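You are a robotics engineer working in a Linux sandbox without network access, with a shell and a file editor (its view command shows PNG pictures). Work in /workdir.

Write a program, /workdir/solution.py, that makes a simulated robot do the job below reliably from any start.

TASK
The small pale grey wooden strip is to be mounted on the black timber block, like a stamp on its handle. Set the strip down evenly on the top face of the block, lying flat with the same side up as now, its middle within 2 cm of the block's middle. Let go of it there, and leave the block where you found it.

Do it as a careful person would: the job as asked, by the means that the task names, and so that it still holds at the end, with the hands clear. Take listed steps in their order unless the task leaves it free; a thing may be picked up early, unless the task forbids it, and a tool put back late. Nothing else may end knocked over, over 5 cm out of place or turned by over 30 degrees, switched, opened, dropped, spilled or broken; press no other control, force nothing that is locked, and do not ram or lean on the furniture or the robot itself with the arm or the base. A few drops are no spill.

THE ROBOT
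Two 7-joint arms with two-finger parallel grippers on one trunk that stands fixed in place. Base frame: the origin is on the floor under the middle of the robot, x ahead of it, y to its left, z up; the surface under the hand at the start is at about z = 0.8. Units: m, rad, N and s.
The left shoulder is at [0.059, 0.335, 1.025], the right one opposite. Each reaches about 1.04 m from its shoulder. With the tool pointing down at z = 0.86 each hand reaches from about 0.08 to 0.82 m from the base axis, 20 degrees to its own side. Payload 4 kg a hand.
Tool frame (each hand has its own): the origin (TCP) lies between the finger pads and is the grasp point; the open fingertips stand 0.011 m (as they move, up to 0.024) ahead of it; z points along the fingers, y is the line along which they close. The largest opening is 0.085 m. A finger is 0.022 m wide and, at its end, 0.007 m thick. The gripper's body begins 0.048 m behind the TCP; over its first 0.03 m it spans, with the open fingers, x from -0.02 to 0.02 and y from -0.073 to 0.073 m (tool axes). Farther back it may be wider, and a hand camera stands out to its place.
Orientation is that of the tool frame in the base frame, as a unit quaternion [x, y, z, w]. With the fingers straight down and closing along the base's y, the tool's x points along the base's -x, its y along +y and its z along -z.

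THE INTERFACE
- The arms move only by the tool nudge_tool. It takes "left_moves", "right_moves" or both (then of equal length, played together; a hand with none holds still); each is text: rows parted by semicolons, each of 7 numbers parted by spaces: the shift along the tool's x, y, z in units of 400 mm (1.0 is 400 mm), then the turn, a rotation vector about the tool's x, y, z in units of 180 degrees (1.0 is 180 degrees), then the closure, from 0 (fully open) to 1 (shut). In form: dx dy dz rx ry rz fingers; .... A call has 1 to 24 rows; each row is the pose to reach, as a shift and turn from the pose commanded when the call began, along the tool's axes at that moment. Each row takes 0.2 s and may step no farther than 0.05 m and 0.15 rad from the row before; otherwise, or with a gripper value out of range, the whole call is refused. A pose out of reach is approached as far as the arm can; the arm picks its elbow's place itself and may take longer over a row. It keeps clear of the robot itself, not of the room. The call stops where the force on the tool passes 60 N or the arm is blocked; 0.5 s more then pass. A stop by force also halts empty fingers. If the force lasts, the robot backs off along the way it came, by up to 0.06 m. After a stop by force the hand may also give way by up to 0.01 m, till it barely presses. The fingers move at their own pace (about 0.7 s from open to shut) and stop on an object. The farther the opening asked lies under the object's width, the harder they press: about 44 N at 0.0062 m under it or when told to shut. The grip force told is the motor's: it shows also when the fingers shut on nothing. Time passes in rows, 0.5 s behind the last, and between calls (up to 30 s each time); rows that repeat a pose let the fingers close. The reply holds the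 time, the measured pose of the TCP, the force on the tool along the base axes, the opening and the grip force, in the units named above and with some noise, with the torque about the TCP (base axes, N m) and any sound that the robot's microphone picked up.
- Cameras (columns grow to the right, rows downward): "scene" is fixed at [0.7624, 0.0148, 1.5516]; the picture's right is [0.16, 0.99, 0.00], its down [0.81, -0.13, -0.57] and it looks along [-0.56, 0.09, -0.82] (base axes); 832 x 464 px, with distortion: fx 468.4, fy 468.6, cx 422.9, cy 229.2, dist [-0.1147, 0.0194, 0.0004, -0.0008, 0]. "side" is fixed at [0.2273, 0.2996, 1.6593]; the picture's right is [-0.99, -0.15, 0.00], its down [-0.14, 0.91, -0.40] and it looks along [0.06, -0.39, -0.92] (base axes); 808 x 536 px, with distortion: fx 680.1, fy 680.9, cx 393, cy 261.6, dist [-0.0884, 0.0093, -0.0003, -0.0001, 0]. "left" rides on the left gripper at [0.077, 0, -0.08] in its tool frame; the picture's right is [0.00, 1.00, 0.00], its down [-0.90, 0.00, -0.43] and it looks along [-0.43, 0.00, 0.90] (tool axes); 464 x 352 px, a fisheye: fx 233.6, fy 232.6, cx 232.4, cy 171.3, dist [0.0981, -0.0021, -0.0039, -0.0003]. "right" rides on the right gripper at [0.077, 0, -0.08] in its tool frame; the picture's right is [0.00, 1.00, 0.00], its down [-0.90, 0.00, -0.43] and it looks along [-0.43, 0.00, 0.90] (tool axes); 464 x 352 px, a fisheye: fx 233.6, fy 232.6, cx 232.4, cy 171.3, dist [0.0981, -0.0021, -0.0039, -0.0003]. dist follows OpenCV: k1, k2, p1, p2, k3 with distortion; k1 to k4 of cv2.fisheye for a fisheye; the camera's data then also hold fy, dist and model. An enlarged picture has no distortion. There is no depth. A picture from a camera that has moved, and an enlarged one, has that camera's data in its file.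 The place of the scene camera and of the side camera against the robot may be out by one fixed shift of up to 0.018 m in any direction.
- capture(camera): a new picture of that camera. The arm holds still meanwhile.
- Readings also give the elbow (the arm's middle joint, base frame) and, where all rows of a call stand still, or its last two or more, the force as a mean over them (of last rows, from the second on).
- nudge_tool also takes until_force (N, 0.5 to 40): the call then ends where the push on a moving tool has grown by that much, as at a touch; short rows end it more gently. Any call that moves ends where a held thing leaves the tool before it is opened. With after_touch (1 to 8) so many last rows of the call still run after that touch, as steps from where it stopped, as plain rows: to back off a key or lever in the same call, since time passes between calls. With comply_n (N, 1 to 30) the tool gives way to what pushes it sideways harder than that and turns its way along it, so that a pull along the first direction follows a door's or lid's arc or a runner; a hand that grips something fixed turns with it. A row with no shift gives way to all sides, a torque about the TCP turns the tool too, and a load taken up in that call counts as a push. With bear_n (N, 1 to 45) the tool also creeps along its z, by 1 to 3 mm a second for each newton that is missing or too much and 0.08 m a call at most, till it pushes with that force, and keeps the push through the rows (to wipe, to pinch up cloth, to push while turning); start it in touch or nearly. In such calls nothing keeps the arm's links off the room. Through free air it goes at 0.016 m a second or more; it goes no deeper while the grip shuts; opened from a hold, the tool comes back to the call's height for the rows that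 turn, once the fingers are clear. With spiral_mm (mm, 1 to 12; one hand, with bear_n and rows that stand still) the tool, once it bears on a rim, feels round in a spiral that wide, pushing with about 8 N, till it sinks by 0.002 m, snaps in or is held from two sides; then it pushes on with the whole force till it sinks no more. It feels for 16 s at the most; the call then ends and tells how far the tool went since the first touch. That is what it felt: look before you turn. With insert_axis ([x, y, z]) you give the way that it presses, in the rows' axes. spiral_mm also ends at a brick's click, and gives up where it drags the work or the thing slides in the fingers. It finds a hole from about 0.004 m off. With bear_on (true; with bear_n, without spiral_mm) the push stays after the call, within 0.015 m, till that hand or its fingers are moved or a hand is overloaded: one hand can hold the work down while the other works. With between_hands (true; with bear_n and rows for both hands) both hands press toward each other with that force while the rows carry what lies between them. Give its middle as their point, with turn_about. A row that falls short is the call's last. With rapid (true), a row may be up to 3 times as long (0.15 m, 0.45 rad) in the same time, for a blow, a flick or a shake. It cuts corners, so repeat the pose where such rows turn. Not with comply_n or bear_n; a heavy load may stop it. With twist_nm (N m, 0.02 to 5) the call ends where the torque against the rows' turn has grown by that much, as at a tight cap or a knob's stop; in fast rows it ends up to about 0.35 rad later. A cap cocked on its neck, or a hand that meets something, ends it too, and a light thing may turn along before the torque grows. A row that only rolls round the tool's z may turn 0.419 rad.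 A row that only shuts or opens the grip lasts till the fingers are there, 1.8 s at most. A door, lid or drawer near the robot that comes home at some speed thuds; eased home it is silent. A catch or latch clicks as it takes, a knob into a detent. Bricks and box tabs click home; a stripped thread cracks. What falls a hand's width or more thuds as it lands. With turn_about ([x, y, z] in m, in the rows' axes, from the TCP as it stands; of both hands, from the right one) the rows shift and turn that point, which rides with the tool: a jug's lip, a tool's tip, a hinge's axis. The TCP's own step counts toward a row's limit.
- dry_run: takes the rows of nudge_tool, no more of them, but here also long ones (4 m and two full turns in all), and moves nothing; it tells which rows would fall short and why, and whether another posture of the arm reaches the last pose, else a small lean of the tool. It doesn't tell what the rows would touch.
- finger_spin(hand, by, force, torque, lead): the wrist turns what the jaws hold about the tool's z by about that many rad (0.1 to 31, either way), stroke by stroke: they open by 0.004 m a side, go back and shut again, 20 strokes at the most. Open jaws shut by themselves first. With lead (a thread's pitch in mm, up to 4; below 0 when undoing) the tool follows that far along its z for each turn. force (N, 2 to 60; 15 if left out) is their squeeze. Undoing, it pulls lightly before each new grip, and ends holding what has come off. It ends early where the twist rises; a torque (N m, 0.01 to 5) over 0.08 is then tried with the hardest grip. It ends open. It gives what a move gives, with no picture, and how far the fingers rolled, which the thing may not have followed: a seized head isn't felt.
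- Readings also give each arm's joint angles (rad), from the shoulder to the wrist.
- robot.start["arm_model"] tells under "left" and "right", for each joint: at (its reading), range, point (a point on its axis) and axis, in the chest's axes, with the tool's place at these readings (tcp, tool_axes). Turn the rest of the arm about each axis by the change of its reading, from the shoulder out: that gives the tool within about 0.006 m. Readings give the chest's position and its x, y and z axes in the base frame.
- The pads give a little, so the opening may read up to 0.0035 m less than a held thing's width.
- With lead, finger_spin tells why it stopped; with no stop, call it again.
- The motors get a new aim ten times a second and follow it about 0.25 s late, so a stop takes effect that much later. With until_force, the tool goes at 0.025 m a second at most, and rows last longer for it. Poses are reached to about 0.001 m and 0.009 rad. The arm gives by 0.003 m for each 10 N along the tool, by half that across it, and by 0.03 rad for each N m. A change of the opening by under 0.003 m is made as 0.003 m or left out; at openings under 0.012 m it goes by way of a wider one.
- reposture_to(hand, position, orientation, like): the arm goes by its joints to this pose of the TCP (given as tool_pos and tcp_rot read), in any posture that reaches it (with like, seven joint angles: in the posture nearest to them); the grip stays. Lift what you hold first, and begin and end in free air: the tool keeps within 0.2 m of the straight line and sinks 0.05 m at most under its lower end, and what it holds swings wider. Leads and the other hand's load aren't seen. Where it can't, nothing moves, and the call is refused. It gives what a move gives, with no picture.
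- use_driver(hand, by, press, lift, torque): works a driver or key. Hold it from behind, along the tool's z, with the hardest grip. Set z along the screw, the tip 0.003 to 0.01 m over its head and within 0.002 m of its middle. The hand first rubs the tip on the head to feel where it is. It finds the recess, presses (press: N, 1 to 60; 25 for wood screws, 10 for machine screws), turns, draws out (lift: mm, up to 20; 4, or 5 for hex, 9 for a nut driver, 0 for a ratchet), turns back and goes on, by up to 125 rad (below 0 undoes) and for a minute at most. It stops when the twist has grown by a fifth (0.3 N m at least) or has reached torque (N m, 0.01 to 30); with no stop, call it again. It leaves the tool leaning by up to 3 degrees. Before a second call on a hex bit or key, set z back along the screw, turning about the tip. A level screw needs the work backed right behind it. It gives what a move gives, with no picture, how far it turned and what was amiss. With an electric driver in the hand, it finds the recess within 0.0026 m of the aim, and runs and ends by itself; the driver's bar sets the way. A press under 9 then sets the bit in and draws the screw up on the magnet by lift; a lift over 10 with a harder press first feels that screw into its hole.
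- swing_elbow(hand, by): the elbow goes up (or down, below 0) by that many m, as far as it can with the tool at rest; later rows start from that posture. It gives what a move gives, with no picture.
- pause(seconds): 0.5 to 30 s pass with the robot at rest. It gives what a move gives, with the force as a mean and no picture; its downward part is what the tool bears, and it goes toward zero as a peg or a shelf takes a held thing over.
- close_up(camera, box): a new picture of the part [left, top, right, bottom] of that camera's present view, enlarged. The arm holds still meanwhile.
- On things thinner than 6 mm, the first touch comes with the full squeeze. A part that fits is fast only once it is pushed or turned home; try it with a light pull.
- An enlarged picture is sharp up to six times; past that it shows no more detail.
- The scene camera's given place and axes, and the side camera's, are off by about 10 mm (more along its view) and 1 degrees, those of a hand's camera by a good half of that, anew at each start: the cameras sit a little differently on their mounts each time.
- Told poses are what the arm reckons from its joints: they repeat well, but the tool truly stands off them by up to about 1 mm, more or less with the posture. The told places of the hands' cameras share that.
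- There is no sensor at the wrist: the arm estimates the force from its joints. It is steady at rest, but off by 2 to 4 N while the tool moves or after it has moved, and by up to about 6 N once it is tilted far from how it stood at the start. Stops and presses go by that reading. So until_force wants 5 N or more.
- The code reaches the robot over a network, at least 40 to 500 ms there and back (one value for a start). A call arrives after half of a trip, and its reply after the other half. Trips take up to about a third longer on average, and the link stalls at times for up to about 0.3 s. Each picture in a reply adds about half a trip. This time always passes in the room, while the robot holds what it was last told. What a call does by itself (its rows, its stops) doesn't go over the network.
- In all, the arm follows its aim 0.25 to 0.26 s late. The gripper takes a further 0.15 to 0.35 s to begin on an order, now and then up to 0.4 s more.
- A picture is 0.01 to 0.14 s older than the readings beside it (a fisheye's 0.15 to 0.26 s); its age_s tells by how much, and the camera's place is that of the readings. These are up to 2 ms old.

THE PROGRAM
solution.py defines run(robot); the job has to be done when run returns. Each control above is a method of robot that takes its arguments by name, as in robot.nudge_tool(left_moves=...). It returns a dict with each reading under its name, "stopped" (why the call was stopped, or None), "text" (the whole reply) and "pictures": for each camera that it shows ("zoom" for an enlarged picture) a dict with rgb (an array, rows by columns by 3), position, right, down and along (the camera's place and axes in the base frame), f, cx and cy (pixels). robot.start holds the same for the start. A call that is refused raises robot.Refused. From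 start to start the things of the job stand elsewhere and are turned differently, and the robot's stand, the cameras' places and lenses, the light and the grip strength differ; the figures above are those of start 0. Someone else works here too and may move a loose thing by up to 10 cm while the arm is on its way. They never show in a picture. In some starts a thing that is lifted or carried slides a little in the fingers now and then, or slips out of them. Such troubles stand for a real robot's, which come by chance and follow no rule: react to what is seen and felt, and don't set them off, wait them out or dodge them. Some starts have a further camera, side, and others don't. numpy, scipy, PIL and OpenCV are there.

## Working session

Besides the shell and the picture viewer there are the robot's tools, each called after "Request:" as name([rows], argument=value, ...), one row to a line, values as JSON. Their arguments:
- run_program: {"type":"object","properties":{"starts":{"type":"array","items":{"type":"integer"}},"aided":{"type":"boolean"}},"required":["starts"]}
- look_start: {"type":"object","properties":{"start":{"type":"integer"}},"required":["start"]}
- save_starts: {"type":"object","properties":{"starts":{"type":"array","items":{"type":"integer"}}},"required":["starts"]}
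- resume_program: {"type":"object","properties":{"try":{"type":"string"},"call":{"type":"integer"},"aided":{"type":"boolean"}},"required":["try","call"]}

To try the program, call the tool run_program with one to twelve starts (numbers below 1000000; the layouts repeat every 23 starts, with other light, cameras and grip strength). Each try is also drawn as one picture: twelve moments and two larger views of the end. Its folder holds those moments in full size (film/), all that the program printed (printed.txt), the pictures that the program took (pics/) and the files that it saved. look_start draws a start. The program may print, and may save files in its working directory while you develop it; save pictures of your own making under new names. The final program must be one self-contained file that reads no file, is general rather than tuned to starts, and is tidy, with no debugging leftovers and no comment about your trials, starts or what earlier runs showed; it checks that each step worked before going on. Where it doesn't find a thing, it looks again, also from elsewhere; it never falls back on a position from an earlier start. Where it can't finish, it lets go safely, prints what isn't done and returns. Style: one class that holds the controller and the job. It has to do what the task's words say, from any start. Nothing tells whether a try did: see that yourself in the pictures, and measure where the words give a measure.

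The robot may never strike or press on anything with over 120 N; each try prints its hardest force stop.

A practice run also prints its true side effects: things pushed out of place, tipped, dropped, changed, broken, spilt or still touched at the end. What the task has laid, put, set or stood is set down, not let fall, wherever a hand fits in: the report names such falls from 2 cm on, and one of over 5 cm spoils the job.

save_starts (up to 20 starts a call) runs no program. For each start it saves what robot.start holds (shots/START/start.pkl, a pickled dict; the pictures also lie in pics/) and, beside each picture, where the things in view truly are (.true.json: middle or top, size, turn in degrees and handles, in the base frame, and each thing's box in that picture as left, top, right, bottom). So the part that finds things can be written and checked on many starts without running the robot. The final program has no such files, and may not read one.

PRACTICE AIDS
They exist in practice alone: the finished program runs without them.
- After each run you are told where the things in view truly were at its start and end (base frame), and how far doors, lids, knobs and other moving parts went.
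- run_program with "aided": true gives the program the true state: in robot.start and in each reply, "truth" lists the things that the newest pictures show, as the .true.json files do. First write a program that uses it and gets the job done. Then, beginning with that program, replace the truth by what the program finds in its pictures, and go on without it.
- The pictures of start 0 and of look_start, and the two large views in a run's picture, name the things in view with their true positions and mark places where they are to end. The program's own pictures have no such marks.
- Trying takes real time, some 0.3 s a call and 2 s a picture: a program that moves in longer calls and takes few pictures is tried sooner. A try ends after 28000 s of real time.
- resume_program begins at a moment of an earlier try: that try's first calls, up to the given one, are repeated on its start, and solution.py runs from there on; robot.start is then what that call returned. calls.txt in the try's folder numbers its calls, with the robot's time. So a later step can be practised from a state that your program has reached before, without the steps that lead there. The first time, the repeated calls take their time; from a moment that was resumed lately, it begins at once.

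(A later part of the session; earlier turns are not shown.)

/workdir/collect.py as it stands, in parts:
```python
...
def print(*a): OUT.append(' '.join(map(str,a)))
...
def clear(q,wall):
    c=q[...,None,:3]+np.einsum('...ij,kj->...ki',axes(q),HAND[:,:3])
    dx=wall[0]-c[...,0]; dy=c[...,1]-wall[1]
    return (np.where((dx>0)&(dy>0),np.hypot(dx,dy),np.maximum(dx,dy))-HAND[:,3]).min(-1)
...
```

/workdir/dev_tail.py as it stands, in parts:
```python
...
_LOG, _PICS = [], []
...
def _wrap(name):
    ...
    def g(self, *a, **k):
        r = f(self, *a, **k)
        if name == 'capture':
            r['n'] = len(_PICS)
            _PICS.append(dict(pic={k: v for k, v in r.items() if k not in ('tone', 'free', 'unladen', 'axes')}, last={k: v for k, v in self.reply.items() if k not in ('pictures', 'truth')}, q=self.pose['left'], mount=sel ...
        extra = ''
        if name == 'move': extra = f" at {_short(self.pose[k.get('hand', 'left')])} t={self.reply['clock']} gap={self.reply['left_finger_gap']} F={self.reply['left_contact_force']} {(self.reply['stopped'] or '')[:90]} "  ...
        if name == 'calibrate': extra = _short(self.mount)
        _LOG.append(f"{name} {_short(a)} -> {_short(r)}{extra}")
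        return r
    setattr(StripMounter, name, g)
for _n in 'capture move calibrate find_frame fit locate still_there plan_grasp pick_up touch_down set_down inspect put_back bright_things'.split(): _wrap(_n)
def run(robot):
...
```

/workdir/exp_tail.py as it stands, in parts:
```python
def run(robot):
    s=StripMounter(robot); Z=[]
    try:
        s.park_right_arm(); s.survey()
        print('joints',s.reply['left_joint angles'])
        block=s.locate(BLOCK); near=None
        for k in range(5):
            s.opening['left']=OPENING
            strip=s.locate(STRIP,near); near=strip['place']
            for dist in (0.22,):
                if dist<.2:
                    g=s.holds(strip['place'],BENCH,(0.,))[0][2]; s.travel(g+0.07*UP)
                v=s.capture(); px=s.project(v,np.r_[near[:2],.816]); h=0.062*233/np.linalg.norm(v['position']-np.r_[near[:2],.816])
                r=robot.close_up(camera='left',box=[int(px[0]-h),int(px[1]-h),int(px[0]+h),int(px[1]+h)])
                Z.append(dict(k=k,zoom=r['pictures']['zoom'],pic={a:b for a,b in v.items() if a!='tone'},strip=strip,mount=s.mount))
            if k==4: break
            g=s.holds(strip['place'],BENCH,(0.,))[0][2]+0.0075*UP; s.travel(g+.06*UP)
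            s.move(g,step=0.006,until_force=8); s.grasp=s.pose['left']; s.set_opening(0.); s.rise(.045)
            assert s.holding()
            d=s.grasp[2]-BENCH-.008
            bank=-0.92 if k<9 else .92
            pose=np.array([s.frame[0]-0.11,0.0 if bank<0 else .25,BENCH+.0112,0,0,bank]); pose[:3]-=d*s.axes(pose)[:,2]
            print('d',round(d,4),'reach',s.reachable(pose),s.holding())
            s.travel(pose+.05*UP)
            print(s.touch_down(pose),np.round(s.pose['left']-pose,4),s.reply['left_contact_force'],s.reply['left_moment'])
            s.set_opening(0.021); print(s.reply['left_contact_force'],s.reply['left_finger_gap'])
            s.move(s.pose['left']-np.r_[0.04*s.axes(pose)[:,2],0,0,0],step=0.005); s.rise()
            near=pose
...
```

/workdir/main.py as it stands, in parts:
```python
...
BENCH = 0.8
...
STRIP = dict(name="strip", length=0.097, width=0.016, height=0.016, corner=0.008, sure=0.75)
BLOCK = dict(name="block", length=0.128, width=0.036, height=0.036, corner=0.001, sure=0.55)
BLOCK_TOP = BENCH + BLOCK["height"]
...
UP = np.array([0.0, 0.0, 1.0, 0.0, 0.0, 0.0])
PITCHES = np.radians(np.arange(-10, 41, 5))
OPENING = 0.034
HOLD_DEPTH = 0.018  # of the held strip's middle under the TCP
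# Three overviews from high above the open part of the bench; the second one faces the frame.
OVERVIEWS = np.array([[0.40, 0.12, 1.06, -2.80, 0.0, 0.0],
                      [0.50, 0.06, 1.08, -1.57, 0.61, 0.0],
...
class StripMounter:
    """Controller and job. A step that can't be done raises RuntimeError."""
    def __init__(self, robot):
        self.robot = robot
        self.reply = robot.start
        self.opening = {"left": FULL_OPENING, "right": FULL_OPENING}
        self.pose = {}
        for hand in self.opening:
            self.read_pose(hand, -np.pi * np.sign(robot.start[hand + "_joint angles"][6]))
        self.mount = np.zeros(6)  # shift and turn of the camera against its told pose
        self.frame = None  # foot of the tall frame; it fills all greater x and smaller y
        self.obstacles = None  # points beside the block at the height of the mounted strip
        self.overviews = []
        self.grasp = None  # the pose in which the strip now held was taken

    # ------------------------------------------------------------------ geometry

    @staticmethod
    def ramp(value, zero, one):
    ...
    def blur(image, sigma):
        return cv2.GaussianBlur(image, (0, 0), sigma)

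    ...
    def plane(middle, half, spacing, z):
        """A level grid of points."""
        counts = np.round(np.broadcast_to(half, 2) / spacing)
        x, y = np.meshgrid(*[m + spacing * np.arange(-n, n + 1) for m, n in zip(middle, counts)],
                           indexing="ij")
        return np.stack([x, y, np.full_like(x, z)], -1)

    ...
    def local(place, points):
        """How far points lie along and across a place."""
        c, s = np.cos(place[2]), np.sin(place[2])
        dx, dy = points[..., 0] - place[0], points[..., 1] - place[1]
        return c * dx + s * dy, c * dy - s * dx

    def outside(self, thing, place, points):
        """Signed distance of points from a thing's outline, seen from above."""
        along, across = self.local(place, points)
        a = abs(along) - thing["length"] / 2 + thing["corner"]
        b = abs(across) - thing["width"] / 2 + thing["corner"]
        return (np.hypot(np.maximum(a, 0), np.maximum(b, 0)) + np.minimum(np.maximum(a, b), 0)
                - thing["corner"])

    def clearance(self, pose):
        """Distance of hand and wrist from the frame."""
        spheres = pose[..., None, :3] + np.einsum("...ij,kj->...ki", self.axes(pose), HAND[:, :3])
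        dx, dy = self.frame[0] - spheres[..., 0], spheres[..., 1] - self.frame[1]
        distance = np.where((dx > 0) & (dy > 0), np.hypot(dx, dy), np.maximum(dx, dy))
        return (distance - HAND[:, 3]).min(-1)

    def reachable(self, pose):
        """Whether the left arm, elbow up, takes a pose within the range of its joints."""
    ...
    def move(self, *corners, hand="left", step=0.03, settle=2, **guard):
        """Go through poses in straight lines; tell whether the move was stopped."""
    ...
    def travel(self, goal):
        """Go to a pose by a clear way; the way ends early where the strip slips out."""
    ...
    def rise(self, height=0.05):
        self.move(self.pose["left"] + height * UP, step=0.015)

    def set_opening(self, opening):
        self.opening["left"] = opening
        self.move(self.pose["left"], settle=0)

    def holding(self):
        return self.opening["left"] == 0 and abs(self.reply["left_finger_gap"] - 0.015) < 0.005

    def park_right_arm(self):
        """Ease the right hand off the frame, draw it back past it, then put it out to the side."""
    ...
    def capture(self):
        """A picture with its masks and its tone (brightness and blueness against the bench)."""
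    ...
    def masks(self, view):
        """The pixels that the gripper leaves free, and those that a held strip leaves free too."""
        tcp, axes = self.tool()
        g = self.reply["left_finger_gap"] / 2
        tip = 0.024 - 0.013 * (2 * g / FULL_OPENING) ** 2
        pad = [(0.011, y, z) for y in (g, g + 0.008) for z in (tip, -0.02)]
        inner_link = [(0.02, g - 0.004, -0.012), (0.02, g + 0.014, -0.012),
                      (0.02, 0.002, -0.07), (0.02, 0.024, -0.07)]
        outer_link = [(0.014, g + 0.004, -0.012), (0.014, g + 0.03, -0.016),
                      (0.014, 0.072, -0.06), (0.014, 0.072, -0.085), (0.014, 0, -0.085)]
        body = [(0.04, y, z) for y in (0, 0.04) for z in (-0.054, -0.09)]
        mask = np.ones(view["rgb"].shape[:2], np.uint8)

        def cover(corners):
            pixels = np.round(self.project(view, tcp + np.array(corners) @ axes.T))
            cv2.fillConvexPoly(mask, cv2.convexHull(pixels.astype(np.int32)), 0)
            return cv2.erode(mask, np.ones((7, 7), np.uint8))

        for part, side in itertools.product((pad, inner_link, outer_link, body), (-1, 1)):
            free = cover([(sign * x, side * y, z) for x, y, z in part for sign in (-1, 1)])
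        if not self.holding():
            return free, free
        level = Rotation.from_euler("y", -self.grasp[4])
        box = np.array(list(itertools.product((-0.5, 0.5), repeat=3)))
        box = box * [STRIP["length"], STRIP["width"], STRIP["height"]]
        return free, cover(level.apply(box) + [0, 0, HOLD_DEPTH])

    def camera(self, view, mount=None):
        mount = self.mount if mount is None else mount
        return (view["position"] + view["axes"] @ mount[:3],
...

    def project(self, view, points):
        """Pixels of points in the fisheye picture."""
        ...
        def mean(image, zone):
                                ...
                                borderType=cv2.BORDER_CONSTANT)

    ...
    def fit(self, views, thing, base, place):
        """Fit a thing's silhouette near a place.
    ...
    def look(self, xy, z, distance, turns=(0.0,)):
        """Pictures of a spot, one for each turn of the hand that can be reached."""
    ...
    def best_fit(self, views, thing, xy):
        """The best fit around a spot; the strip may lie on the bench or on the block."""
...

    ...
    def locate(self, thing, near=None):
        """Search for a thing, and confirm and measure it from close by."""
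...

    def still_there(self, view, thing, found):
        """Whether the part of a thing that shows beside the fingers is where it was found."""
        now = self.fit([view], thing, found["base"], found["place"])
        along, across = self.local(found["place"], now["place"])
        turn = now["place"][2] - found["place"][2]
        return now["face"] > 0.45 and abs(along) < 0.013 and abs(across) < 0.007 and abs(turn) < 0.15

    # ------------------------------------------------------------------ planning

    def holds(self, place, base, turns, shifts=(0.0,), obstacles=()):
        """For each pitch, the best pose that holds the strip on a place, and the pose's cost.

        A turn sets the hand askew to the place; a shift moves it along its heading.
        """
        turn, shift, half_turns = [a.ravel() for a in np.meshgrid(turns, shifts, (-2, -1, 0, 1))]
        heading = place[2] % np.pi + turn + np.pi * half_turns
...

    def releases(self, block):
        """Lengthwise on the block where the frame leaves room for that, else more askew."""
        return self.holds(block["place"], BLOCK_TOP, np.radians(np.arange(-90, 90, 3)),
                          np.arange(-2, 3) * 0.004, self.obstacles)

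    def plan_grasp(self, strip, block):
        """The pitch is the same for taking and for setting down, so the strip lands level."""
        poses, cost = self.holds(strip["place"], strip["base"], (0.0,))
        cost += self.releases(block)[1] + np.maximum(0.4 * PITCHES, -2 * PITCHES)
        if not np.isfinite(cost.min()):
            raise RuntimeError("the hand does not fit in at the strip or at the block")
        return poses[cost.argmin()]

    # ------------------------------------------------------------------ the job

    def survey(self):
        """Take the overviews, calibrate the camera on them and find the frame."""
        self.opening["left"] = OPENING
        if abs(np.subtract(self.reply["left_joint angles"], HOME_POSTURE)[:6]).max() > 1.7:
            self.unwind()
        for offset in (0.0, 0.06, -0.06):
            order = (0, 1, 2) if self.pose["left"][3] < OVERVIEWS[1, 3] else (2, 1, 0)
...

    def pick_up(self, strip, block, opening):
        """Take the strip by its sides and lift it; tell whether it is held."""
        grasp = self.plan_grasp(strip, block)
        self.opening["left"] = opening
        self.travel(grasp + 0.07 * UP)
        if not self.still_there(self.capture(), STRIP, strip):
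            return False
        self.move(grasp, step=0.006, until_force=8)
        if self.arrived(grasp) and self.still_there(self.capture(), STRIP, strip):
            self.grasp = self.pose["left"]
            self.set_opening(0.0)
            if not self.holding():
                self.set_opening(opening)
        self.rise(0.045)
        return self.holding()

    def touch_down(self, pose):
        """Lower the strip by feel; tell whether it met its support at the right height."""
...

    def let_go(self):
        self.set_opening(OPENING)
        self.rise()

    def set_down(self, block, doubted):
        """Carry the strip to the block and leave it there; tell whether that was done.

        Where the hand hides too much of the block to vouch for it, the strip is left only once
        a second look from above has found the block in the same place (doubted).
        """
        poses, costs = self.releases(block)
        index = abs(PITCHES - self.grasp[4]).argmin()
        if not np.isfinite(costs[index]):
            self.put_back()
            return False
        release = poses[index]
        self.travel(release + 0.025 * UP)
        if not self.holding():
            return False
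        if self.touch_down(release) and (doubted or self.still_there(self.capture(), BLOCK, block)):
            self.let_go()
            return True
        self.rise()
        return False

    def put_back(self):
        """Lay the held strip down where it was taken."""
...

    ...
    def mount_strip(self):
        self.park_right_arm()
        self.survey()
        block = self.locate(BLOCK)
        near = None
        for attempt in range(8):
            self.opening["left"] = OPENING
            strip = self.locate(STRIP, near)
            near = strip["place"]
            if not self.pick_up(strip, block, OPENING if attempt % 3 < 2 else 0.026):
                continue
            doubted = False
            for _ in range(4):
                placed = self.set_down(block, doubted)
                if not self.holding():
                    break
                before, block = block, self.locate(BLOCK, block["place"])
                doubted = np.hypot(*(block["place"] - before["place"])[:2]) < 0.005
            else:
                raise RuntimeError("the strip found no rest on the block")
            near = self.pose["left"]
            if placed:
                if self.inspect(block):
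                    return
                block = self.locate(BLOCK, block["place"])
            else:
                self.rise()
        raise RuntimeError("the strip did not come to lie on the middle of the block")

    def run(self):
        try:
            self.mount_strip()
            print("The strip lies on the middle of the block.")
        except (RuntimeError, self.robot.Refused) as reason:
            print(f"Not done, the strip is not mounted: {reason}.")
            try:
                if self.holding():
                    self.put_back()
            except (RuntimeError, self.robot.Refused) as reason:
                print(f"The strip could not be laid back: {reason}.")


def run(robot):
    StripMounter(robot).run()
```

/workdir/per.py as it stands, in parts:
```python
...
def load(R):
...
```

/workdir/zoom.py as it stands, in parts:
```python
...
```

Request:
run_program(starts=[54])

```text
start 54: the program crashed; ended at 39 s after 20 calls; force stops 0; side effects: none; picture: runs/015_start54/film.png
truly, at the start (base frame, m): wooden packer middle [0.369, -0.032, 0.808], turned 90.0 degrees; timber offcut middle [0.531, -0.005, 0.818], turned 23.0 degrees; nut driver middle [0.528, 0.172, 0.816], turned 94.0 degrees; pump outlet clamp screw middle [0.634, -0.006, 0.855], turned to 630.0 degrees (shut 0.0, open 720.0); gauge coupler first cam lever middle [0.509, 0.391, 0.818], turned to 0.0 degrees (shut 0.0, open 125.0); gauge needle middle [0.533, 0.419, 0.855], turned to 0.0 degrees (shut 0.0, open 270.0); gauge coupler second cam lever middle [0.56, 0.393, 0.818], turned to 0.0 degrees (shut 0.0, open 125.0); gauge coupler middle [0.532, 0.44, 0.827], turned -177.0 degrees; test valve lever middle [0.516, 0.465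, 0.845], turned to 0.0 degrees (shut 0.0, open 90.0); outlet hose middle [0.747, -0.102, 0.85]; pump wire middle [0.741, -0.132, 0.824]; inlet hose middle [0.803, 0.208, 0.819]
truly, at the end (base frame, m): wooden packer middle [0.418, 0.018, 0.808], turned 93.0 degrees; timber offcut middle [0.531, -0.005, 0.818], turned 23.0 degrees; pump outlet clamp screw middle [0.634, -0.006, 0.855], turned to 630.0 degrees (shut 0.0, open 720.0); nut driver middle [0.528, 0.172, 0.816], turned 94.0 degrees; outlet hose middle [0.747, -0.102, 0.85]; pump wire middle [0.741, -0.132, 0.824]; gauge coupler first cam lever middle [0.509, 0.391, 0.818], turned to 0.0 degrees (shut 0.0, open 125.0)
truly, parts that move: pump outlet clamp screw turns from 0 (shut) to 720 (open) degrees: 630 at the start, 630 to 630 on the way, 630 at the end; gauge coupler first cam lever turns from 0 (shut) to 125 (open) degrees: 0 at the start, 0 to 0 on the way, 0 at the end; gauge needle turns from 0 (shut) to 270 (open) degrees: 0 at the start, 0 to 0 on the way, 0 at the end; gauge coupler second cam lever turns from 0 (shut) to 125 (open) degrees: 0 at the start, 0 to 0 on the way, 0 at the end; test valve lever turns from 0 (shut) to 90 (open) degrees: 0 at the start, 0 to 0 on the way, 0 at the end; strainer hose clamp screw turns from 0 (shut) to 720 (open) degrees: 630 at the start, 630 to 630 on the way, 630 at the end; pump inlet clamp screw turns from 0 (shut) to 720 (open) degrees: 630 at the start, 630 to 630 on the way, 630 at the end; rear clamp screw turns from 0 (shut) to 1980 (open) degrees: 0 at the start, 0 to 0 on the way, 0 at the end
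joints [0.464, 0.122, -0.188, 1.721, 0.136, 1.061, -0.438]
Traceback (most recent call last):
  File "solution.py", line 775, in run
    assert s.holding()
           ~~~~~~~~~^^
AssertionError
```

```bash
cd /workdir && python3 zoom.py $(ls -d runs/*_start54 | tail -1)
```

```text
dict_keys(['position', 'right', 'down', 'along', 'f', 'cx', 'cy', 'age_s', 'rgb']) (464, 464, 3)
```

View /workdir/v/m.png

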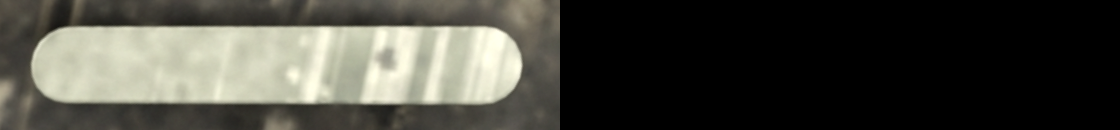

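```bash
cd /workdir && python3 - <<'E'
s=open('main.py').read()
def rep(a,b,n=1):
    global s
    assert s.count(a)==n,(s.count(a),a)
    s=s.replace(a,b)
rep('''    def pick_up(self, strip, block, opening):
        """Take the strip by its sides and lift it; tell whether it is held."""
        grasp = self.plan_grasp(strip, block)
''','''    def pick_up(self, strip, grasp, opening):
        """Take the strip by its sides and lift it; tell whether it is held."""
''')
rep('''            if not self.pick_up(strip, block, OPENING if attempt % 3 < 2 else 0.026):
''','''            grasp = self.plan_grasp(strip, block)
            if not self.pick_up(strip, grasp, OPENING if attempt % 3 < 2 else 0.026):
''')
open('main.py','w').write(s)
s=open('exp_tail.py').read()
s=s.replace("for k in range(5):","k=0\n        for _ in range(8):")
a=s.index("            g=s.holds(strip['place'],BENCH,(0.,))[0][2]+"); b=s.index("            d=s.grasp[2]")
s=s[:a]+"            if not s.pick_up(strip,s.holds(strip['place'],BENCH,(0.,))[0][2]+0.0075*UP,OPENING): continue\n            k+=1\n"+s[b:]
open('exp_tail.py','w').write(s)
E
cat main.py dev_tail.py exp_tail.py > solution.py; python3 -c "import solution"
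```

```text
(no output)
```

Request:
run_program(starts=[54])

```text
start 54: the program ran to its end; ended at 169 s after 88 calls; force stops 0; side effects: none; picture: runs/016_start54/film.png
truly, at the start (base frame, m): wooden packer middle [0.369, -0.032, 0.808], turned 90.0 degrees; timber offcut middle [0.531, -0.005, 0.818], turned 23.0 degrees; nut driver middle [0.528, 0.172, 0.816], turned 94.0 degrees; pump outlet clamp screw middle [0.634, -0.006, 0.855], turned to 630.0 degrees (shut 0.0, open 720.0); gauge coupler first cam lever middle [0.509, 0.391, 0.818], turned to 0.0 degrees (shut 0.0, open 125.0); gauge needle middle [0.533, 0.419, 0.855], turned to 0.0 degrees (shut 0.0, open 270.0); gauge coupler second cam lever middle [0.56, 0.393, 0.818], turned to 0.0 degrees (shut 0.0, open 125.0); gauge coupler middle [0.532, 0.44, 0.827], turned -177.0 degrees; test valve lever middle [0.516, 0.465, 0.845], turned to 0.0 degrees (shut 0.0, open 90.0); outlet hose middle [0.747, -0.102, 0.85]; pump wire middle [0.741, -0.132, 0.824]; inlet hose middle [0.803, 0.208, 0.819]
truly, at the end (base frame, m): wooden packer middle [0.37, 0.007, 0.808], turned 78.0 degrees; timber offcut middle [0.531, -0.005, 0.818], turned 23.0 degrees; nut driver middle [0.528, 0.172, 0.816], turned 94.0 degrees; pump outlet clamp screw middle [0.634, -0.006, 0.855], turned to 630.0 degrees (shut 0.0, open 720.0); gauge coupler first cam lever middle [0.509, 0.391, 0.818], turned to 0.0 degrees (shut 0.0, open 125.0); gauge needle middle [0.533, 0.419, 0.855], turned to 0.0 degrees (shut 0.0, open 270.0); gauge coupler second cam lever middle [0.56, 0.393, 0.818], turned to 0.0 degrees (shut 0.0, open 125.0); gauge coupler middle [0.532, 0.44, 0.827],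 turned -177.0 degrees
truly, parts that move: pump outlet clamp screw turns from 0 (shut) to 720 (open) degrees: 630 at the start, 630 to 630 on the way, 630 at the end; gauge coupler first cam lever turns from 0 (shut) to 125 (open) degrees: 0 at the start, 0 to 0 on the way, 0 at the end; gauge needle turns from 0 (shut) to 270 (open) degrees: 0 at the start, 0 to 0 on the way, 0 at the end; gauge coupler second cam lever turns from 0 (shut) to 125 (open) degrees: 0 at the start, 0 to 0 on the way, 0 at the end; test valve lever turns from 0 (shut) to 90 (open) degrees: 0 at the start, 0 to 0 on the way, 0 at the end; strainer hose clamp screw turns from 0 (shut) to 720 (open) degrees: 630 at the start, 630 to 630 on the way, 630 at the end; pump inlet clamp screw turns from 0 (shut) to 720 (open) degrees: 630 at the start, 630 to 630 on the way, 630 at the end; rear clamp screw turns from 0 (shut) to 1980 (open) degrees: 0 at the start, 0 to 0 on the way, 0 at the end
joints [0.473, 0.127, -0.187, 1.712, 0.143, 1.07, -0.454]
d 0.0265 reach True True
True [-0.0004 -0.0002 -0.0002 -0.003   0.006  -0.0091] [0.4, -0.6, 0.8] [0.33, 0.09, 0.23]
[1.0, -1.9, 2.4] 0.0212
d 0.0262 reach True True
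True [-0.0001 -0.0001 -0.0001 -0.0045 -0.     -0.0046] [0.0, -0.5, 1.6] [0.3, 0.1, 0.08]
[0.3, -1.5, 2.1] 0.0209
d 0.0263 reach True True
True [-0.0006 -0.0007 -0.     -0.0074  0.0059 -0.0001] [-0.2, -1.2, 1.6] [0.43, 0.09, 0.21]
[-0.5, -1.7, 2.7] 0.0212
d 0.0266 reach True True
True [-0.0001 -0.0001  0.0001 -0.0015  0.003  -0.0046] [0.0, -1.4, 1.7] [0.45, 0.15, 0.07]
[-0.4, -3.3, 3.0] 0.0209
```

```bash
cd /workdir && python3 zoom.py $(ls -d runs/*_start54 | tail -1)
```

```text
dict_keys(['position', 'right', 'down', 'along', 'f', 'cx', 'cy', 'age_s', 'rgb']) (464, 464, 3)
```

View /workdir/v/m.png

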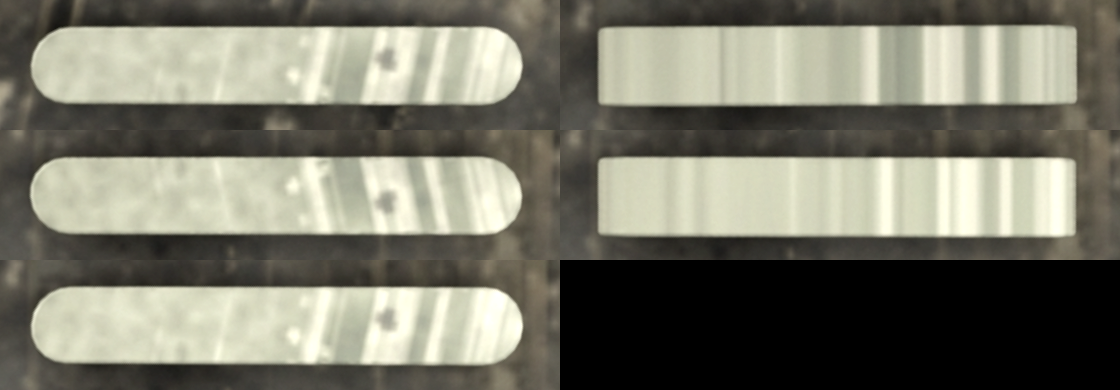

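```bash
cd /workdir && python3 - <<'E'
s=open('main.py').read()
def rep(a,b,n=1):
    global s
    assert s.count(a)==n,(s.count(a),a)
    s=s.replace(a,b)
def between(a,b): return s[s.index(a):s.index(b)]
rep('''HOLD_DEPTH = 0.018  # of the held strip's middle under the TCP
''','''HOLD_DEPTH = 0.018  # of the held strip's middle under the TCP
TIPPING_BANK = np.radians(53)  # a square bar on its edge topples from 45 degrees on
''')
rep('''        self.obstacles = None  # points beside the block at the height of the mounted strip
        self.overviews = []
        self.grasp = None  # the pose in which the strip now held was taken
''','''        self.overviews = []
        self.block = None
        self.obstacles = None  # points beside the block at the height of the mounted strip
        self.top_grain = None  # the face of the strip that was up before it was first gripped
        self.grip = None  # the hand's pitch, and the TCP's height over the strip's underside
''')
rep('Rotation.from_euler("y", -self.grasp[4])','Rotation.from_euler("y", -self.grip["pitch"])')
rep('''        return now["face"] > 0.45 and abs(along) < 0.013 and abs(across) < 0.007 and abs(turn) < 0.15
''','''        return (now["face"] > 0.45 and abs(along) < 0.013 and abs(across) < 0.007
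                and abs(turn) < 0.15)

    def grain(self, strip):
        """The pattern on the strip's upper face, along by across, from an enlarged picture."""
        view = self.capture()
        x, y, yaw = strip["place"]
        points = self.plane((0, 0), (0.043, 0.007), 0.0005, strip["base"] + STRIP["height"])
        points = points @ Rotation.from_euler("z", yaw).as_matrix().T + [x, y, 0]
        pixels = self.project(view, points)
        middle, half = pixels.mean((0, 1)), 0.6 * np.ptp(pixels, axis=(0, 1)).max()
        box = np.clip(np.r_[middle - half, middle + half], 0, view["rgb"].shape[1::-1] * 2)
        zoom = self.robot.close_up(camera="left", box=[int(v) for v in box])["pictures"]["zoom"]
        position, axes = self.camera(view)
        rays = (points - position) @ axes @ view["axes"].T
        rays = rays @ np.stack([zoom["right"], zoom["down"], zoom["along"]], 1)
        pixels = rays[..., :2] / rays[..., 2:] * zoom["f"] + [zoom["cx"], zoom["cy"]]
        light = self.blur(np.log(zoom["rgb"].mean(2, dtype=np.float32) + 8), 1.0)
        face = cv2.remap(light, np.float32(pixels), None, cv2.INTER_LINEAR)
        return face - cv2.blur(face, (1, 21))

    def roll(self, strip):
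        """By how many quarter turns about its yaw's direction the strip has rolled: -1 to 2.

        The grain runs through the wood: the underside mirrors the top, and a side is striped
        like the top's edge.
        """
        now = self.grain(strip)
        if self.grip is None:
            self.top_grain = now
            return 0
        top = self.top_grain[8:-8, 2:-2]
        faces = {0: top, 2: top[:, ::-1],
                 1: self.top_grain[8:-8, -2:-1] + 0 * top, -1: self.top_grain[8:-8, 1:2] + 0 * top}
        scores = {sense * turns: cv2.matchTemplate(now[::sense, ::sense].copy(), face.copy(),
                                                   cv2.TM_CCOEFF_NORMED).max()
                  for turns, face in faces.items() for sense in (1, -1)}
        return max(scores, key=scores.get)
''')
rep(between('    def releases(self','    # ------------------------------------------------------------------ the job'),'''    def releases(self):
        """Lengthwise on the block where the frame leaves room for that, else more askew."""
        return self.holds(self.block["place"], BLOCK_TOP, np.radians(np.arange(-90, 90, 3)),
                          np.arange(-2, 3) * 0.004, self.obstacles)

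    def plan_grasp(self, strip, for_block):
        """The pitch is the same for taking and for setting down, so the strip lands level."""
        poses, cost = self.holds(strip["place"], strip["base"], (0.0,))
        cost += np.maximum(0.4 * PITCHES, -2 * PITCHES)
        if for_block:
            cost += self.releases()[1]
        if not np.isfinite(cost.min()):
            raise RuntimeError("the hand does not fit in at the strip or at the block")
        return poses[cost.argmin()]

    def resting_pose(self, bank):
        """The nearest pose that stands the held strip on the open bench, well off the block."""
        z = BENCH + self.grip["height"] * np.cos(bank) + STRIP["width"] / 2 * abs(np.sin(bank))
        poses = np.array([[self.frame[0] - 0.11, y, z, heading, self.grip["pitch"], bank]
                          for y in self.frame[1] + np.arange(0.15, 0.56, 0.05)
                          for heading in (0, -np.pi, np.pi)])
        cost = abs(poses - self.pose["left"]) @ [1, 1, 0, 0.2, 0, 0]
        cost += 100 * np.maximum(0.14 - self.outside(BLOCK, self.block["place"], poses), 0)
        cost += 100 * np.maximum(0.04 - self.clearance(poses), 0)
        cost += 10 * ~(self.reachable(poses) & self.reachable(poses + 0.05 * UP))
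        return poses[cost.argmin()]

''')
rep('''            self.grasp = self.pose["left"]
''','''            self.grip = dict(pitch=grasp[4], height=self.pose["left"][2] - strip["base"])
''')
rep(between('    def let_go(self','    def run(self'),'''    def lay_down(self, bank=0.0):
        """Leave the strip on the open bench; a banked hand tips it over by a quarter turn."""
        pose = self.resting_pose(bank)
        self.travel(pose + 0.05 * UP)
        if self.holding():
            self.touch_down(pose)
            self.set_opening(0.021 if bank else OPENING)
            back = np.r_[-0.04 * self.axes(pose)[:, 2], 0, 0, 0]
            self.move(self.pose["left"] + back, step=0.005)
            self.rise()

    def turn_over(self, strip, roll, opening):
        """Roll a fallen strip back by one face, or bring it to where there is room for that."""
        grasp, bank = self.plan_grasp(strip, for_block=False), 0.0
        if abs(grasp[4]) < 0.2:
            bank = -TIPPING_BANK * np.sign(roll * np.cos(grasp[3] - strip["place"][2]))
            grasp += 0.0075 * UP  # keeps the lower finger off the bench
        if self.pick_up(strip, grasp, opening):
            self.lay_down(bank)

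    def set_down(self):
        """Carry the strip to the block and leave it there; tell whether that was done.

        Where the hand hides too much of the block to vouch for it, the strip is left only once
        a second look from above has found the block in the same place.
        """
        confirmed = False
        for _ in range(3):
            poses, costs = self.releases()
            index = abs(PITCHES - self.grip["pitch"]).argmin()
            if not (self.holding() and np.isfinite(costs[index])):
                break
            self.travel(poses[index] + 0.025 * UP)
            if not self.holding():
                break
            done = (self.touch_down(poses[index])
                    and (confirmed or self.still_there(self.capture(), BLOCK, self.block)))
            if done:
                self.set_opening(OPENING)
            self.rise()
            if done or not self.holding():
                return done
            before = self.block["place"]
            self.block = self.locate(BLOCK, before)
            confirmed = np.hypot(*(self.block["place"] - before)[:2]) < 0.005
        if self.holding():
            self.lay_down()
        return False

    def inspect(self):
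        """Look at the result; tell whether the strip lies well on the middle of the block."""
        place = self.block["place"]
        views = self.look(place, BLOCK_TOP, 0.22, (0.6, -0.6))
        if not views:
            return False
        strip, block = self.best_fit(views, STRIP, place), self.fit(views, BLOCK, BENCH, place)
        along, across = self.local(block["place"], strip["place"])
        return (strip["match"] > STRIP["sure"] and strip["base"] == BLOCK_TOP
                and block["face"] > 0.55 and np.hypot(along, across) < 0.014 and abs(across) < 0.009
                and self.roll(strip) == 0)

    def mount_strip(self):
        self.park_right_arm()
        self.survey()
        self.block = self.locate(BLOCK)
        for attempt in range(16):
            self.opening["left"] = OPENING
            strip = self.locate(STRIP, self.pose["left"] if attempt else None)
            roll = self.roll(strip)
            opening = OPENING if attempt % 3 < 2 else 0.026
            if roll:
                self.turn_over(strip, roll, opening)
            elif self.pick_up(strip, self.plan_grasp(strip, for_block=True), opening):
                if self.set_down():
                    if self.inspect():
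                        return
                    self.block = self.locate(BLOCK, self.block["place"])
        raise RuntimeError("the strip did not come to lie on the middle of the block")

''')
rep('''                    self.put_back()
''','''                    self.lay_down()
''')
rep('could not be laid back','could not be laid down')
open('main.py','w').write(s)
d=open('dev_tail.py').read()
d=d.replace("grasp=self.grasp","grip=self.grip").replace("inspect put_back","inspect lay_down turn_over roll unwind")
d=d.replace("def run(robot):","""_mt = cv2.matchTemplate
def _match(a, b, m):
    r = _mt(a, b, m)
    if a.shape[0] == 173: _LOG.append('  score %.2f' % r.max())
    return r
cv2.matchTemplate = _match
def run(robot):""")
open('dev_tail.py','w').write(d)
E
cat > t9.py <<'E'
import pickle,glob,numpy as np,cv2,main as M
_mt=cv2.matchTemplate; S=[]
def mt(a,b,m):
    r=_mt(a,b,m); S.append(r.max()); return r
cv2.matchTemplate=mt
class F:
    start=pickle.load(open('shots/0/start.pkl','rb'))
    def close_up(s,**k): return {'pictures':{'zoom':s.z['zoom']}}
r=F(); s=M.StripMounter(r); s.capture=lambda:dict(r.z['pic'],axes=np.stack([r.z['pic'][k] for k in('right','down','along')],1))
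Z=sum([pickle.load(open(f,'rb')) for f in ('runs/016_start54/z.pkl','runs/014_start48/z.pkl')],[])
for z in Z:
    r.z=z; s.mount=z['mount']
    for flip in (0,np.pi):
        S.clear(); st=dict(z['strip']); st['place']=st['place']+[0,0,flip]
        print(z['k'],s.roll(st),np.round(S,2)); s.grip=1
E
python3 t9.py
```

```text
0 0 []
0 0 [0.03 1.   0.1  0.43 0.13 0.66 0.03 0.66]
1 -1 [0.64 0.03 0.65 0.03 0.86 0.24 0.94 0.  ]
1 1 [0.03 0.64 0.03 0.65 0.24 0.86 0.   0.94]
2 2 [0.43 0.1  0.99 0.03 0.66 0.14 0.67 0.04]
2 -2 [0.1  0.43 0.03 0.99 0.14 0.66 0.04 0.67]
3 -1 [0.64 0.1  0.64 0.1  0.95 0.35 0.85 0.2 ]
3 1 [0.1  0.64 0.1  0.64 0.35 0.95 0.2  0.85]
4 -1 [1.   0.03 0.43 0.1  0.66 0.14 0.65 0.03]
4 0 [0.03 1.   0.1  0.43 0.14 0.66 0.03 0.65]
0 -1 [0.98 0.04 0.44 0.1  0.66 0.13 0.66 0.03]
0 0 [0.04 0.98 0.1  0.44 0.13 0.66 0.03 0.66]
0 -1 [0.97 0.05 0.45 0.09 0.65 0.14 0.65 0.04]
0 0 [0.05 0.97 0.09 0.45 0.14 0.65 0.04 0.65]
1 -1 [0.99 0.04 0.44 0.1  0.67 0.14 0.65 0.03]
1 0 [0.04 0.99 0.1  0.44 0.14 0.67 0.03 0.65]
```

```bash
cd /workdir && python3 - <<'E'
s=open('main.py').read()
a=s.index('        top = self.top_grain[8:-8, 2:-2]'); b=s.index('    # ------------------------------------------------------------------ planning')
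s=s[:a]+'''        top = self.top_grain[8:-8]
        across = np.arange(2, top.shape[1] - 2)
        faces = {0: across, 2: across[::-1], 1: np.full_like(across, -2), -1: np.ones_like(across)}
        return max((cv2.matchTemplate(now[::sense, ::sense].copy(), top[:, columns].copy(),
                                      cv2.TM_CCOEFF_NORMED).max(), sense * turns)
                   for turns, columns in faces.items() for sense in (1, -1))[1]

'''+s[b:]
s=s.replace("has rolled: -1 to 2.","has rolled: -2 to 2.")
open('main.py','w').write(s)
E
python3 t9.py | cut -c1-5 | tr '\n' '|'; cat main.py dev_tail.py > solution.py; python3 -c "import solution"
cat > brief.py <<'E'
import sys,glob,re
for R in sorted(glob.glob('runs/'+sys.argv[1])):
    out=[]; sc=[]
    for l in open(R+'/log.txt'):
        w=l.split()
        if not w: continue
        if w[0]=='score': sc.append(float(w[1]))
        elif w[0]=='roll':
            if sc: out.append('roll%s(%.2f/%.2f)'%(w[-1],*sorted(sc)[:-3:-1]))
            sc=[]
        elif w[0] in('pick_up','set_down','inspect','touch_down'):
            if w[-1]=='False' or w[0]!='touch_down': out.append(w[0][:4]+('+' if w[-1]=='True' else '-'))
        elif w[0] in('lay_down','unwind'): out.append(w[0]+(w[1] if w[0]=='lay_down' else ''))
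        elif w[0]=='locate': out.append('loc'+w[1][1].upper())
        elif w[0]=='move':
            if 'left the tool' in l: out.append('DROP')
            elif 'blocked' in l: out.append('BLOCKED')
            elif 'out of reach' in l: out.append('SHORT')
            elif '-> True' in l and 'step' not in l: out.append('stop')
    print(R[5:],' '.join(out))
E
```

```text
0 0 [|0 0 [|1 -1 |1 1 [|2 2 [|2 -2 |3 1 [|3 -1 |4 0 [|4 0 [|0 0 [|0 0 [|0 0 [|0 0 [|1 0 [|1 0 [|
```

Request:
run_program(starts=[24,46,48,53])

```text
start 24: the program ran to its end; ended at 65 s after 35 calls; force stops 0; side effects: none; picture: runs/017_start24/film.png
truly, at the start (base frame, m): wooden packer middle [0.317, -0.1, 0.808], turned 90.0 degrees; timber offcut middle [0.568, -0.202, 0.818], turned -129.0 degrees; pump outlet clamp screw middle [0.584, -0.056, 0.855], turned to 630.0 degrees (shut 0.0, open 720.0); nut driver middle [0.478, 0.122, 0.816], turned 94.0 degrees; outlet hose middle [0.697, -0.152, 0.85]; pump wire middle [0.691, -0.182, 0.824]; gauge coupler first cam lever middle [0.459, 0.341, 0.818], turned to 0.0 degrees (shut 0.0, open 125.0); gauge coupler second cam lever middle [0.51, 0.343, 0.818], turned to 0.0 degrees (shut 0.0, open 125.0); gauge coupler middle [0.482, 0.39, 0.827], turned -177.0 degrees
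truly, at the end (base frame, m): wooden packer middle [0.571, -0.194, 0.844], turned -37.0 degrees; timber offcut middle [0.568, -0.202, 0.818], turned -129.0 degrees; pump outlet clamp screw middle [0.584, -0.056, 0.855], turned to 630.0 degrees (shut 0.0, open 720.0); outlet hose middle [0.697, -0.152, 0.85]; pump wire middle [0.691, -0.182, 0.824]; pump inlet clamp screw middle [0.745, 0.002, 0.843], turned to 630.0 degrees (shut 0.0, open 720.0); rear clamp screw middle [0.831, -0.19, 0.83], turned to 0.0 degrees (shut 0.0, open 1980.0); nut driver middle [0.478, 0.122, 0.816], turned 94.0 degrees; cam adapter middle [0.853, -0.208, 0.818], turned 85.0 degrees; inlet hose middle [0.753, 0.158, 0.819]; spare wire middle [0.916, -0.255, 0.898]
truly, parts that move: pump outlet clamp screw turns from 0 (shut) to 720 (open) degrees: 630 at the start, 630 to 630 on the way, 630 at the end; gauge coupler first cam lever turns from 0 (shut) to 125 (open) degrees: 0 at the start, 0 to 0 on the way, 0 at the end; gauge coupler second cam lever turns from 0 (shut) to 125 (open) degrees: 0 at the start, 0 to 0 on the way, 0 at the end; test valve lever turns from 0 (shut) to 90 (open) degrees: 0 at the start, 0 to 0 on the way, 0 at the end; spare clamp screw turns from 0 (shut) to 720 (open) degrees: 0 at the start, 0 to 0 on the way, 0 at the end; strainer hose clamp screw turns from 0 (shut) to 720 (open) degrees: 630 at the start, 630 to 630 on the way, 630 at the end; rear clamp screw turns from 0 (shut) to 1980 (open) degrees: 0 at the start, 0 to 0 on the way, 0 at the end; pump inlet clamp screw turns from 0 (shut) to 720 (open) degrees: 630 at the start, 630 to 630 on the way, 630 at the end
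The strip lies on the middle of the block.

start 46: the program ran to its end; ended at 77 s after 45 calls; force stops 0; side effects: none; picture: runs/017_start46/film.png
truly, at the start (base frame, m): wooden packer middle [0.296, 0.114, 0.808], turned 90.0 degrees; timber offcut middle [0.512, -0.056, 0.818], turned 168.0 degrees; nut driver middle [0.478, 0.172, 0.816], turned 94.0 degrees; pump outlet clamp screw middle [0.584, -0.006, 0.855], turned to 630.0 degrees (shut 0.0, open 720.0); gauge coupler first cam lever middle [0.459, 0.391, 0.818], turned to 0.0 degrees (shut 0.0, open 125.0); outlet hose middle [0.697, -0.102, 0.85]; gauge coupler second cam lever middle [0.51, 0.393, 0.818], turned to 0.0 degrees (shut 0.0, open 125.0); pump wire middle [0.691, -0.132, 0.824]; gauge coupler middle [0.482, 0.44, 0.827], turned -177.0 degrees; test valve lever middle [0.466, 0.465, 0.845], turned to 0.0 degrees (shut 0.0, open 90.0); inlet hose middle [0.753, 0.208, 0.819]; strainer hose clamp screw middle [0.737, 0.365, 0.842], turned to 630.0 degrees (shut 0.0, open 720.0); hose clamp middle [0.621, 0.467, 0.809], turned 100.0 degrees; spare clamp screw middle [0.607, 0.479, 0.809], turned to 0.0 degrees (shut 0.0, open 720.0); spare clamp screw middle [0.56, 0.496, 0.809], turned to 0.0 degrees (shut 0.0, open 720.0); pump inlet clamp screw middle [0.745, 0.052, 0.843], turned to 630.0 degrees (shut 0.0, open 720.0)
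truly, at the end (base frame, m): wooden packer middle [0.513, -0.055, 0.844], turned 65.0 degrees; timber offcut middle [0.512, -0.056, 0.818], turned 168.0 degrees; pump outlet clamp screw middle [0.584, -0.006, 0.855], turned to 630.0 degrees (shut 0.0, open 720.0); outlet hose middle [0.697, -0.102, 0.85]; nut driver middle [0.478, 0.172, 0.816], turned 94.0 degrees; pump wire middle [0.691, -0.132, 0.824]; pump inlet clamp screw middle [0.745, 0.052, 0.843], turned to 630.0 degrees (shut 0.0, open 720.0); inlet hose middle [0.753, 0.208, 0.819]; rear clamp screw middle [0.831, -0.14, 0.83], turned to 0.0 degrees (shut 0.0, open 1980.0); gauge coupler first cam lever middle [0.459, 0.391, 0.818], turned to 0.0 degrees (shut 0.0, open 125.0); gauge coupler second cam lever middle [0.51, 0.393, 0.818], turned to 0.0 degrees (shut 0.0, open 125.0); cam adapter middle [0.853, -0.158, 0.818], turned 85.0 degrees
truly, parts that move: pump outlet clamp screw turns from 0 (shut) to 720 (open) degrees: 630 at the start, 630 to 630 on the way, 630 at the end; gauge coupler first cam lever turns from 0 (shut) to 125 (open) degrees: 0 at the start, 0 to 0 on the way, 0 at the end; gauge coupler second cam lever turns from 0 (shut) to 125 (open) degrees: 0 at the start, 0 to 0 on the way, 0 at the end; test valve lever turns from 0 (shut) to 90 (open) degrees: 0 at the start, 0 to 0 on the way, 0 at the end; strainer hose clamp screw turns from 0 (shut) to 720 (open) degrees: 630 at the start, 630 to 630 on the way, 630 at the end; spare clamp screw turns from 0 (shut) to 720 (open) degrees: 0 at the start, 0 to 0 on the way, 0 at the end; spare clamp screw turns from 0 (shut) to 720 (open) degrees: 0 at the start, 0 to 0 on the way, 0 at the end; pump inlet clamp screw turns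 from 0 (shut) to 720 (open) degrees: 630 at the start, 630 to 630 on the way, 630 at the end
The strip lies on the middle of the block.

start 48: the program ran to its end; ended at 146 s after 65 calls; force stops 0; side effects: none; picture: runs/017_start48/film.png
truly, at the start (base frame, m): wooden packer middle [0.302, 0.245, 0.808], turned 90.0 degrees; timber offcut middle [0.356, -0.133, 0.818], turned -10.0 degrees; nut driver middle [0.478, 0.172, 0.816], turned 94.0 degrees; pump outlet clamp screw middle [0.584, -0.006, 0.855], turned to 630.0 degrees (shut 0.0, open 720.0); gauge coupler first cam lever middle [0.459, 0.391, 0.818], turned to 0.0 degrees (shut 0.0, open 125.0); gauge coupler second cam lever middle [0.51, 0.393, 0.818], turned to 0.0 degrees (shut 0.0, open 125.0); gauge coupler middle [0.482, 0.44, 0.827], turned -177.0 degrees; test valve lever middle [0.466, 0.465, 0.845], turned to 0.0 degrees (shut 0.0, open 90.0); outlet hose middle [0.697, -0.102, 0.85]; pump wire middle [0.691, -0.132, 0.824]; strainer hose clamp screw middle [0.737, 0.364, 0.842], turned to 630.0 degrees (shut 0.0, open 720.0); spare clamp screw middle [0.56, 0.496, 0.809], turned to 0.0 degrees (shut 0.0, open 720.0); hose clamp middle [0.621, 0.467, 0.809], turned 100.0 degrees; spare clamp screw middle [0.607, 0.479, 0.809], turned to 0.0 degrees (shut 0.0, open 720.0); strainer bowl middle [0.728, 0.455, 0.875], turned 90.0 degrees; hose clamp middle [0.572, 0.51, 0.809], turned -170.0 degrees
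truly, at the end (base frame, m): wooden packer middle [0.349, -0.131, 0.844], turned -113.0 degrees; timber offcut middle [0.356, -0.133, 0.818], turned -10.0 degrees; pump outlet clamp screw middle [0.584, -0.006, 0.855], turned to 630.0 degrees (shut 0.0, open 720.0); nut driver middle [0.478, 0.172, 0.816], turned 94.0 degrees; outlet hose middle [0.697, -0.102, 0.85]; pump wire middle [0.691, -0.132, 0.824]
truly, parts that move: pump outlet clamp screw turns from 0 (shut) to 720 (open) degrees: 630 at the start, 630 to 630 on the way, 630 at the end; gauge coupler first cam lever turns from 0 (shut) to 125 (open) degrees: 0 at the start, 0 to 0 on the way, 0 at the end; gauge coupler second cam lever turns from 0 (shut) to 125 (open) degrees: 0 at the start, 0 to 0 on the way, 0 at the end; test valve lever turns from 0 (shut) to 90 (open) degrees: 0 at the start, 0 to 0 on the way, 0 at the end; strainer hose clamp screw turns from 0 (shut) to 720 (open) degrees: 630 at the start, 630 to 630 on the way, 630 at the end; spare clamp screw turns from 0 (shut) to 720 (open) degrees: 0 at the start, 0 to 0 on the way, 0 at the end; spare clamp screw turns from 0 (shut) to 720 (open) degrees: 0 at the start, 0 to 0 on the way, 0 at the end; dust cap second cam lever turns from 0 (shut) to 125 (open) degrees: -0 at the start, -0 to -0 on the way, -0 at the end
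The strip lies on the middle of the block.

start 53: the program ran to its end; ended at 71 s after 37 calls; force stops 0; side effects: none; picture: runs/017_start53/film.png
truly, at the start (base frame, m): wooden packer middle [0.267, 0.207, 0.808], turned 90.0 degrees; timber offcut middle [0.431, -0.133, 0.818], turned -16.0 degrees; gauge needle middle [0.483, 0.369, 0.855], turned to 0.0 degrees (shut 0.0, open 270.0); gauge coupler second cam lever middle [0.51, 0.343, 0.818], turned to 0.0 degrees (shut 0.0, open 125.0); gauge coupler first cam lever middle [0.459, 0.341, 0.818], turned to 0.0 degrees (shut 0.0, open 125.0); test valve lever middle [0.466, 0.415, 0.845], turned to 0.0 degrees (shut 0.0, open 90.0); gauge coupler middle [0.482, 0.39, 0.827], turned -177.0 degrees; nut driver middle [0.478, 0.122, 0.816], turned 94.0 degrees; spare clamp screw middle [0.56, 0.446, 0.809], turned to 0.0 degrees (shut 0.0, open 720.0); hose clamp middle [0.621, 0.417, 0.809], turned 100.0 degrees; hose clamp middle [0.572, 0.46, 0.809], turned -170.0 degrees; strainer bowl middle [0.728, 0.405, 0.875], turned 90.0 degrees; clamp tray middle [0.6, 0.465, 0.815], turned 90.0 degrees; pump outlet clamp screw middle [0.584, -0.056, 0.855], turned to 630.0 degrees (shut 0.0, open 720.0); strainer hose clamp screw middle [0.737, 0.314, 0.842], turned to 630.0 degrees (shut 0.0, open 720.0); dust cap first cam lever middle [0.499, 0.539, 0.818], turned to -0.0 degrees (shut 0.0, open 125.0)
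truly, at the end (base frame, m): wooden packer middle [0.429, -0.133, 0.844], turned 61.0 degrees; timber offcut middle [0.431, -0.133, 0.818], turned -16.0 degrees; pump outlet clamp screw middle [0.584, -0.056, 0.855], turned to 630.0 degrees (shut 0.0, open 720.0); nut driver middle [0.478, 0.122, 0.816], turned 94.0 degrees; outlet hose middle [0.697, -0.152, 0.85]; pump wire middle [0.691, -0.182, 0.824]; inlet hose middle [0.753, 0.158, 0.819]; gauge coupler first cam lever middle [0.459, 0.341, 0.818], turned to 0.0 degrees (shut 0.0, open 125.0); rear clamp screw middle [0.831, -0.19, 0.83], turned to 0.0 degrees (shut 0.0, open 1980.0); gauge coupler second cam lever middle [0.51, 0.343, 0.818], turned to 0.0 degrees (shut 0.0, open 125.0)
truly, parts that move: gauge needle turns from 0 (shut) to 270 (open) degrees: 0 at the start, 0 to 0 on the way, 0 at the end; gauge coupler second cam lever turns from 0 (shut) to 125 (open) degrees: 0 at the start, 0 to 0 on the way, 0 at the end; gauge coupler first cam lever turns from 0 (shut) to 125 (open) degrees: 0 at the start, 0 to 0 on the way, 0 at the end; test valve lever turns from 0 (shut) to 90 (open) degrees: 0 at the start, 0 to 0 on the way, 0 at the end; spare clamp screw turns from 0 (shut) to 720 (open) degrees: 0 at the start, 0 to 0 on the way, 0 at the end; pump outlet clamp screw turns from 0 (shut) to 720 (open) degrees: 630 at the start, 630 to 630 on the way, 630 at the end; strainer hose clamp screw turns from 0 (shut) to 720 (open) degrees: 630 at the start, 630 to 630 on the way, 630 at the end; dust cap first cam lever turns from 0 (shut) to 125 (open) degrees: -0 at the start, -0 to -0 on the way, -0 at the end
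The strip lies on the middle of the block.
```

```bash
cd /workdir && python3 brief.py '017_*'
```

```text
017_start24 locB locS pick+ stop set_+ roll0(0.99/0.67) insp+
017_start46 locB locS pick+ stop locB stop set_+ roll0(0.99/0.66) insp+
017_start48 unwind locB locS pick- locS pick+ stop locB stop stop set_+ roll0(0.99/0.66) insp+
017_start53 locB locS pick+ stop set_+ roll0(1.00/0.65) insp+
```

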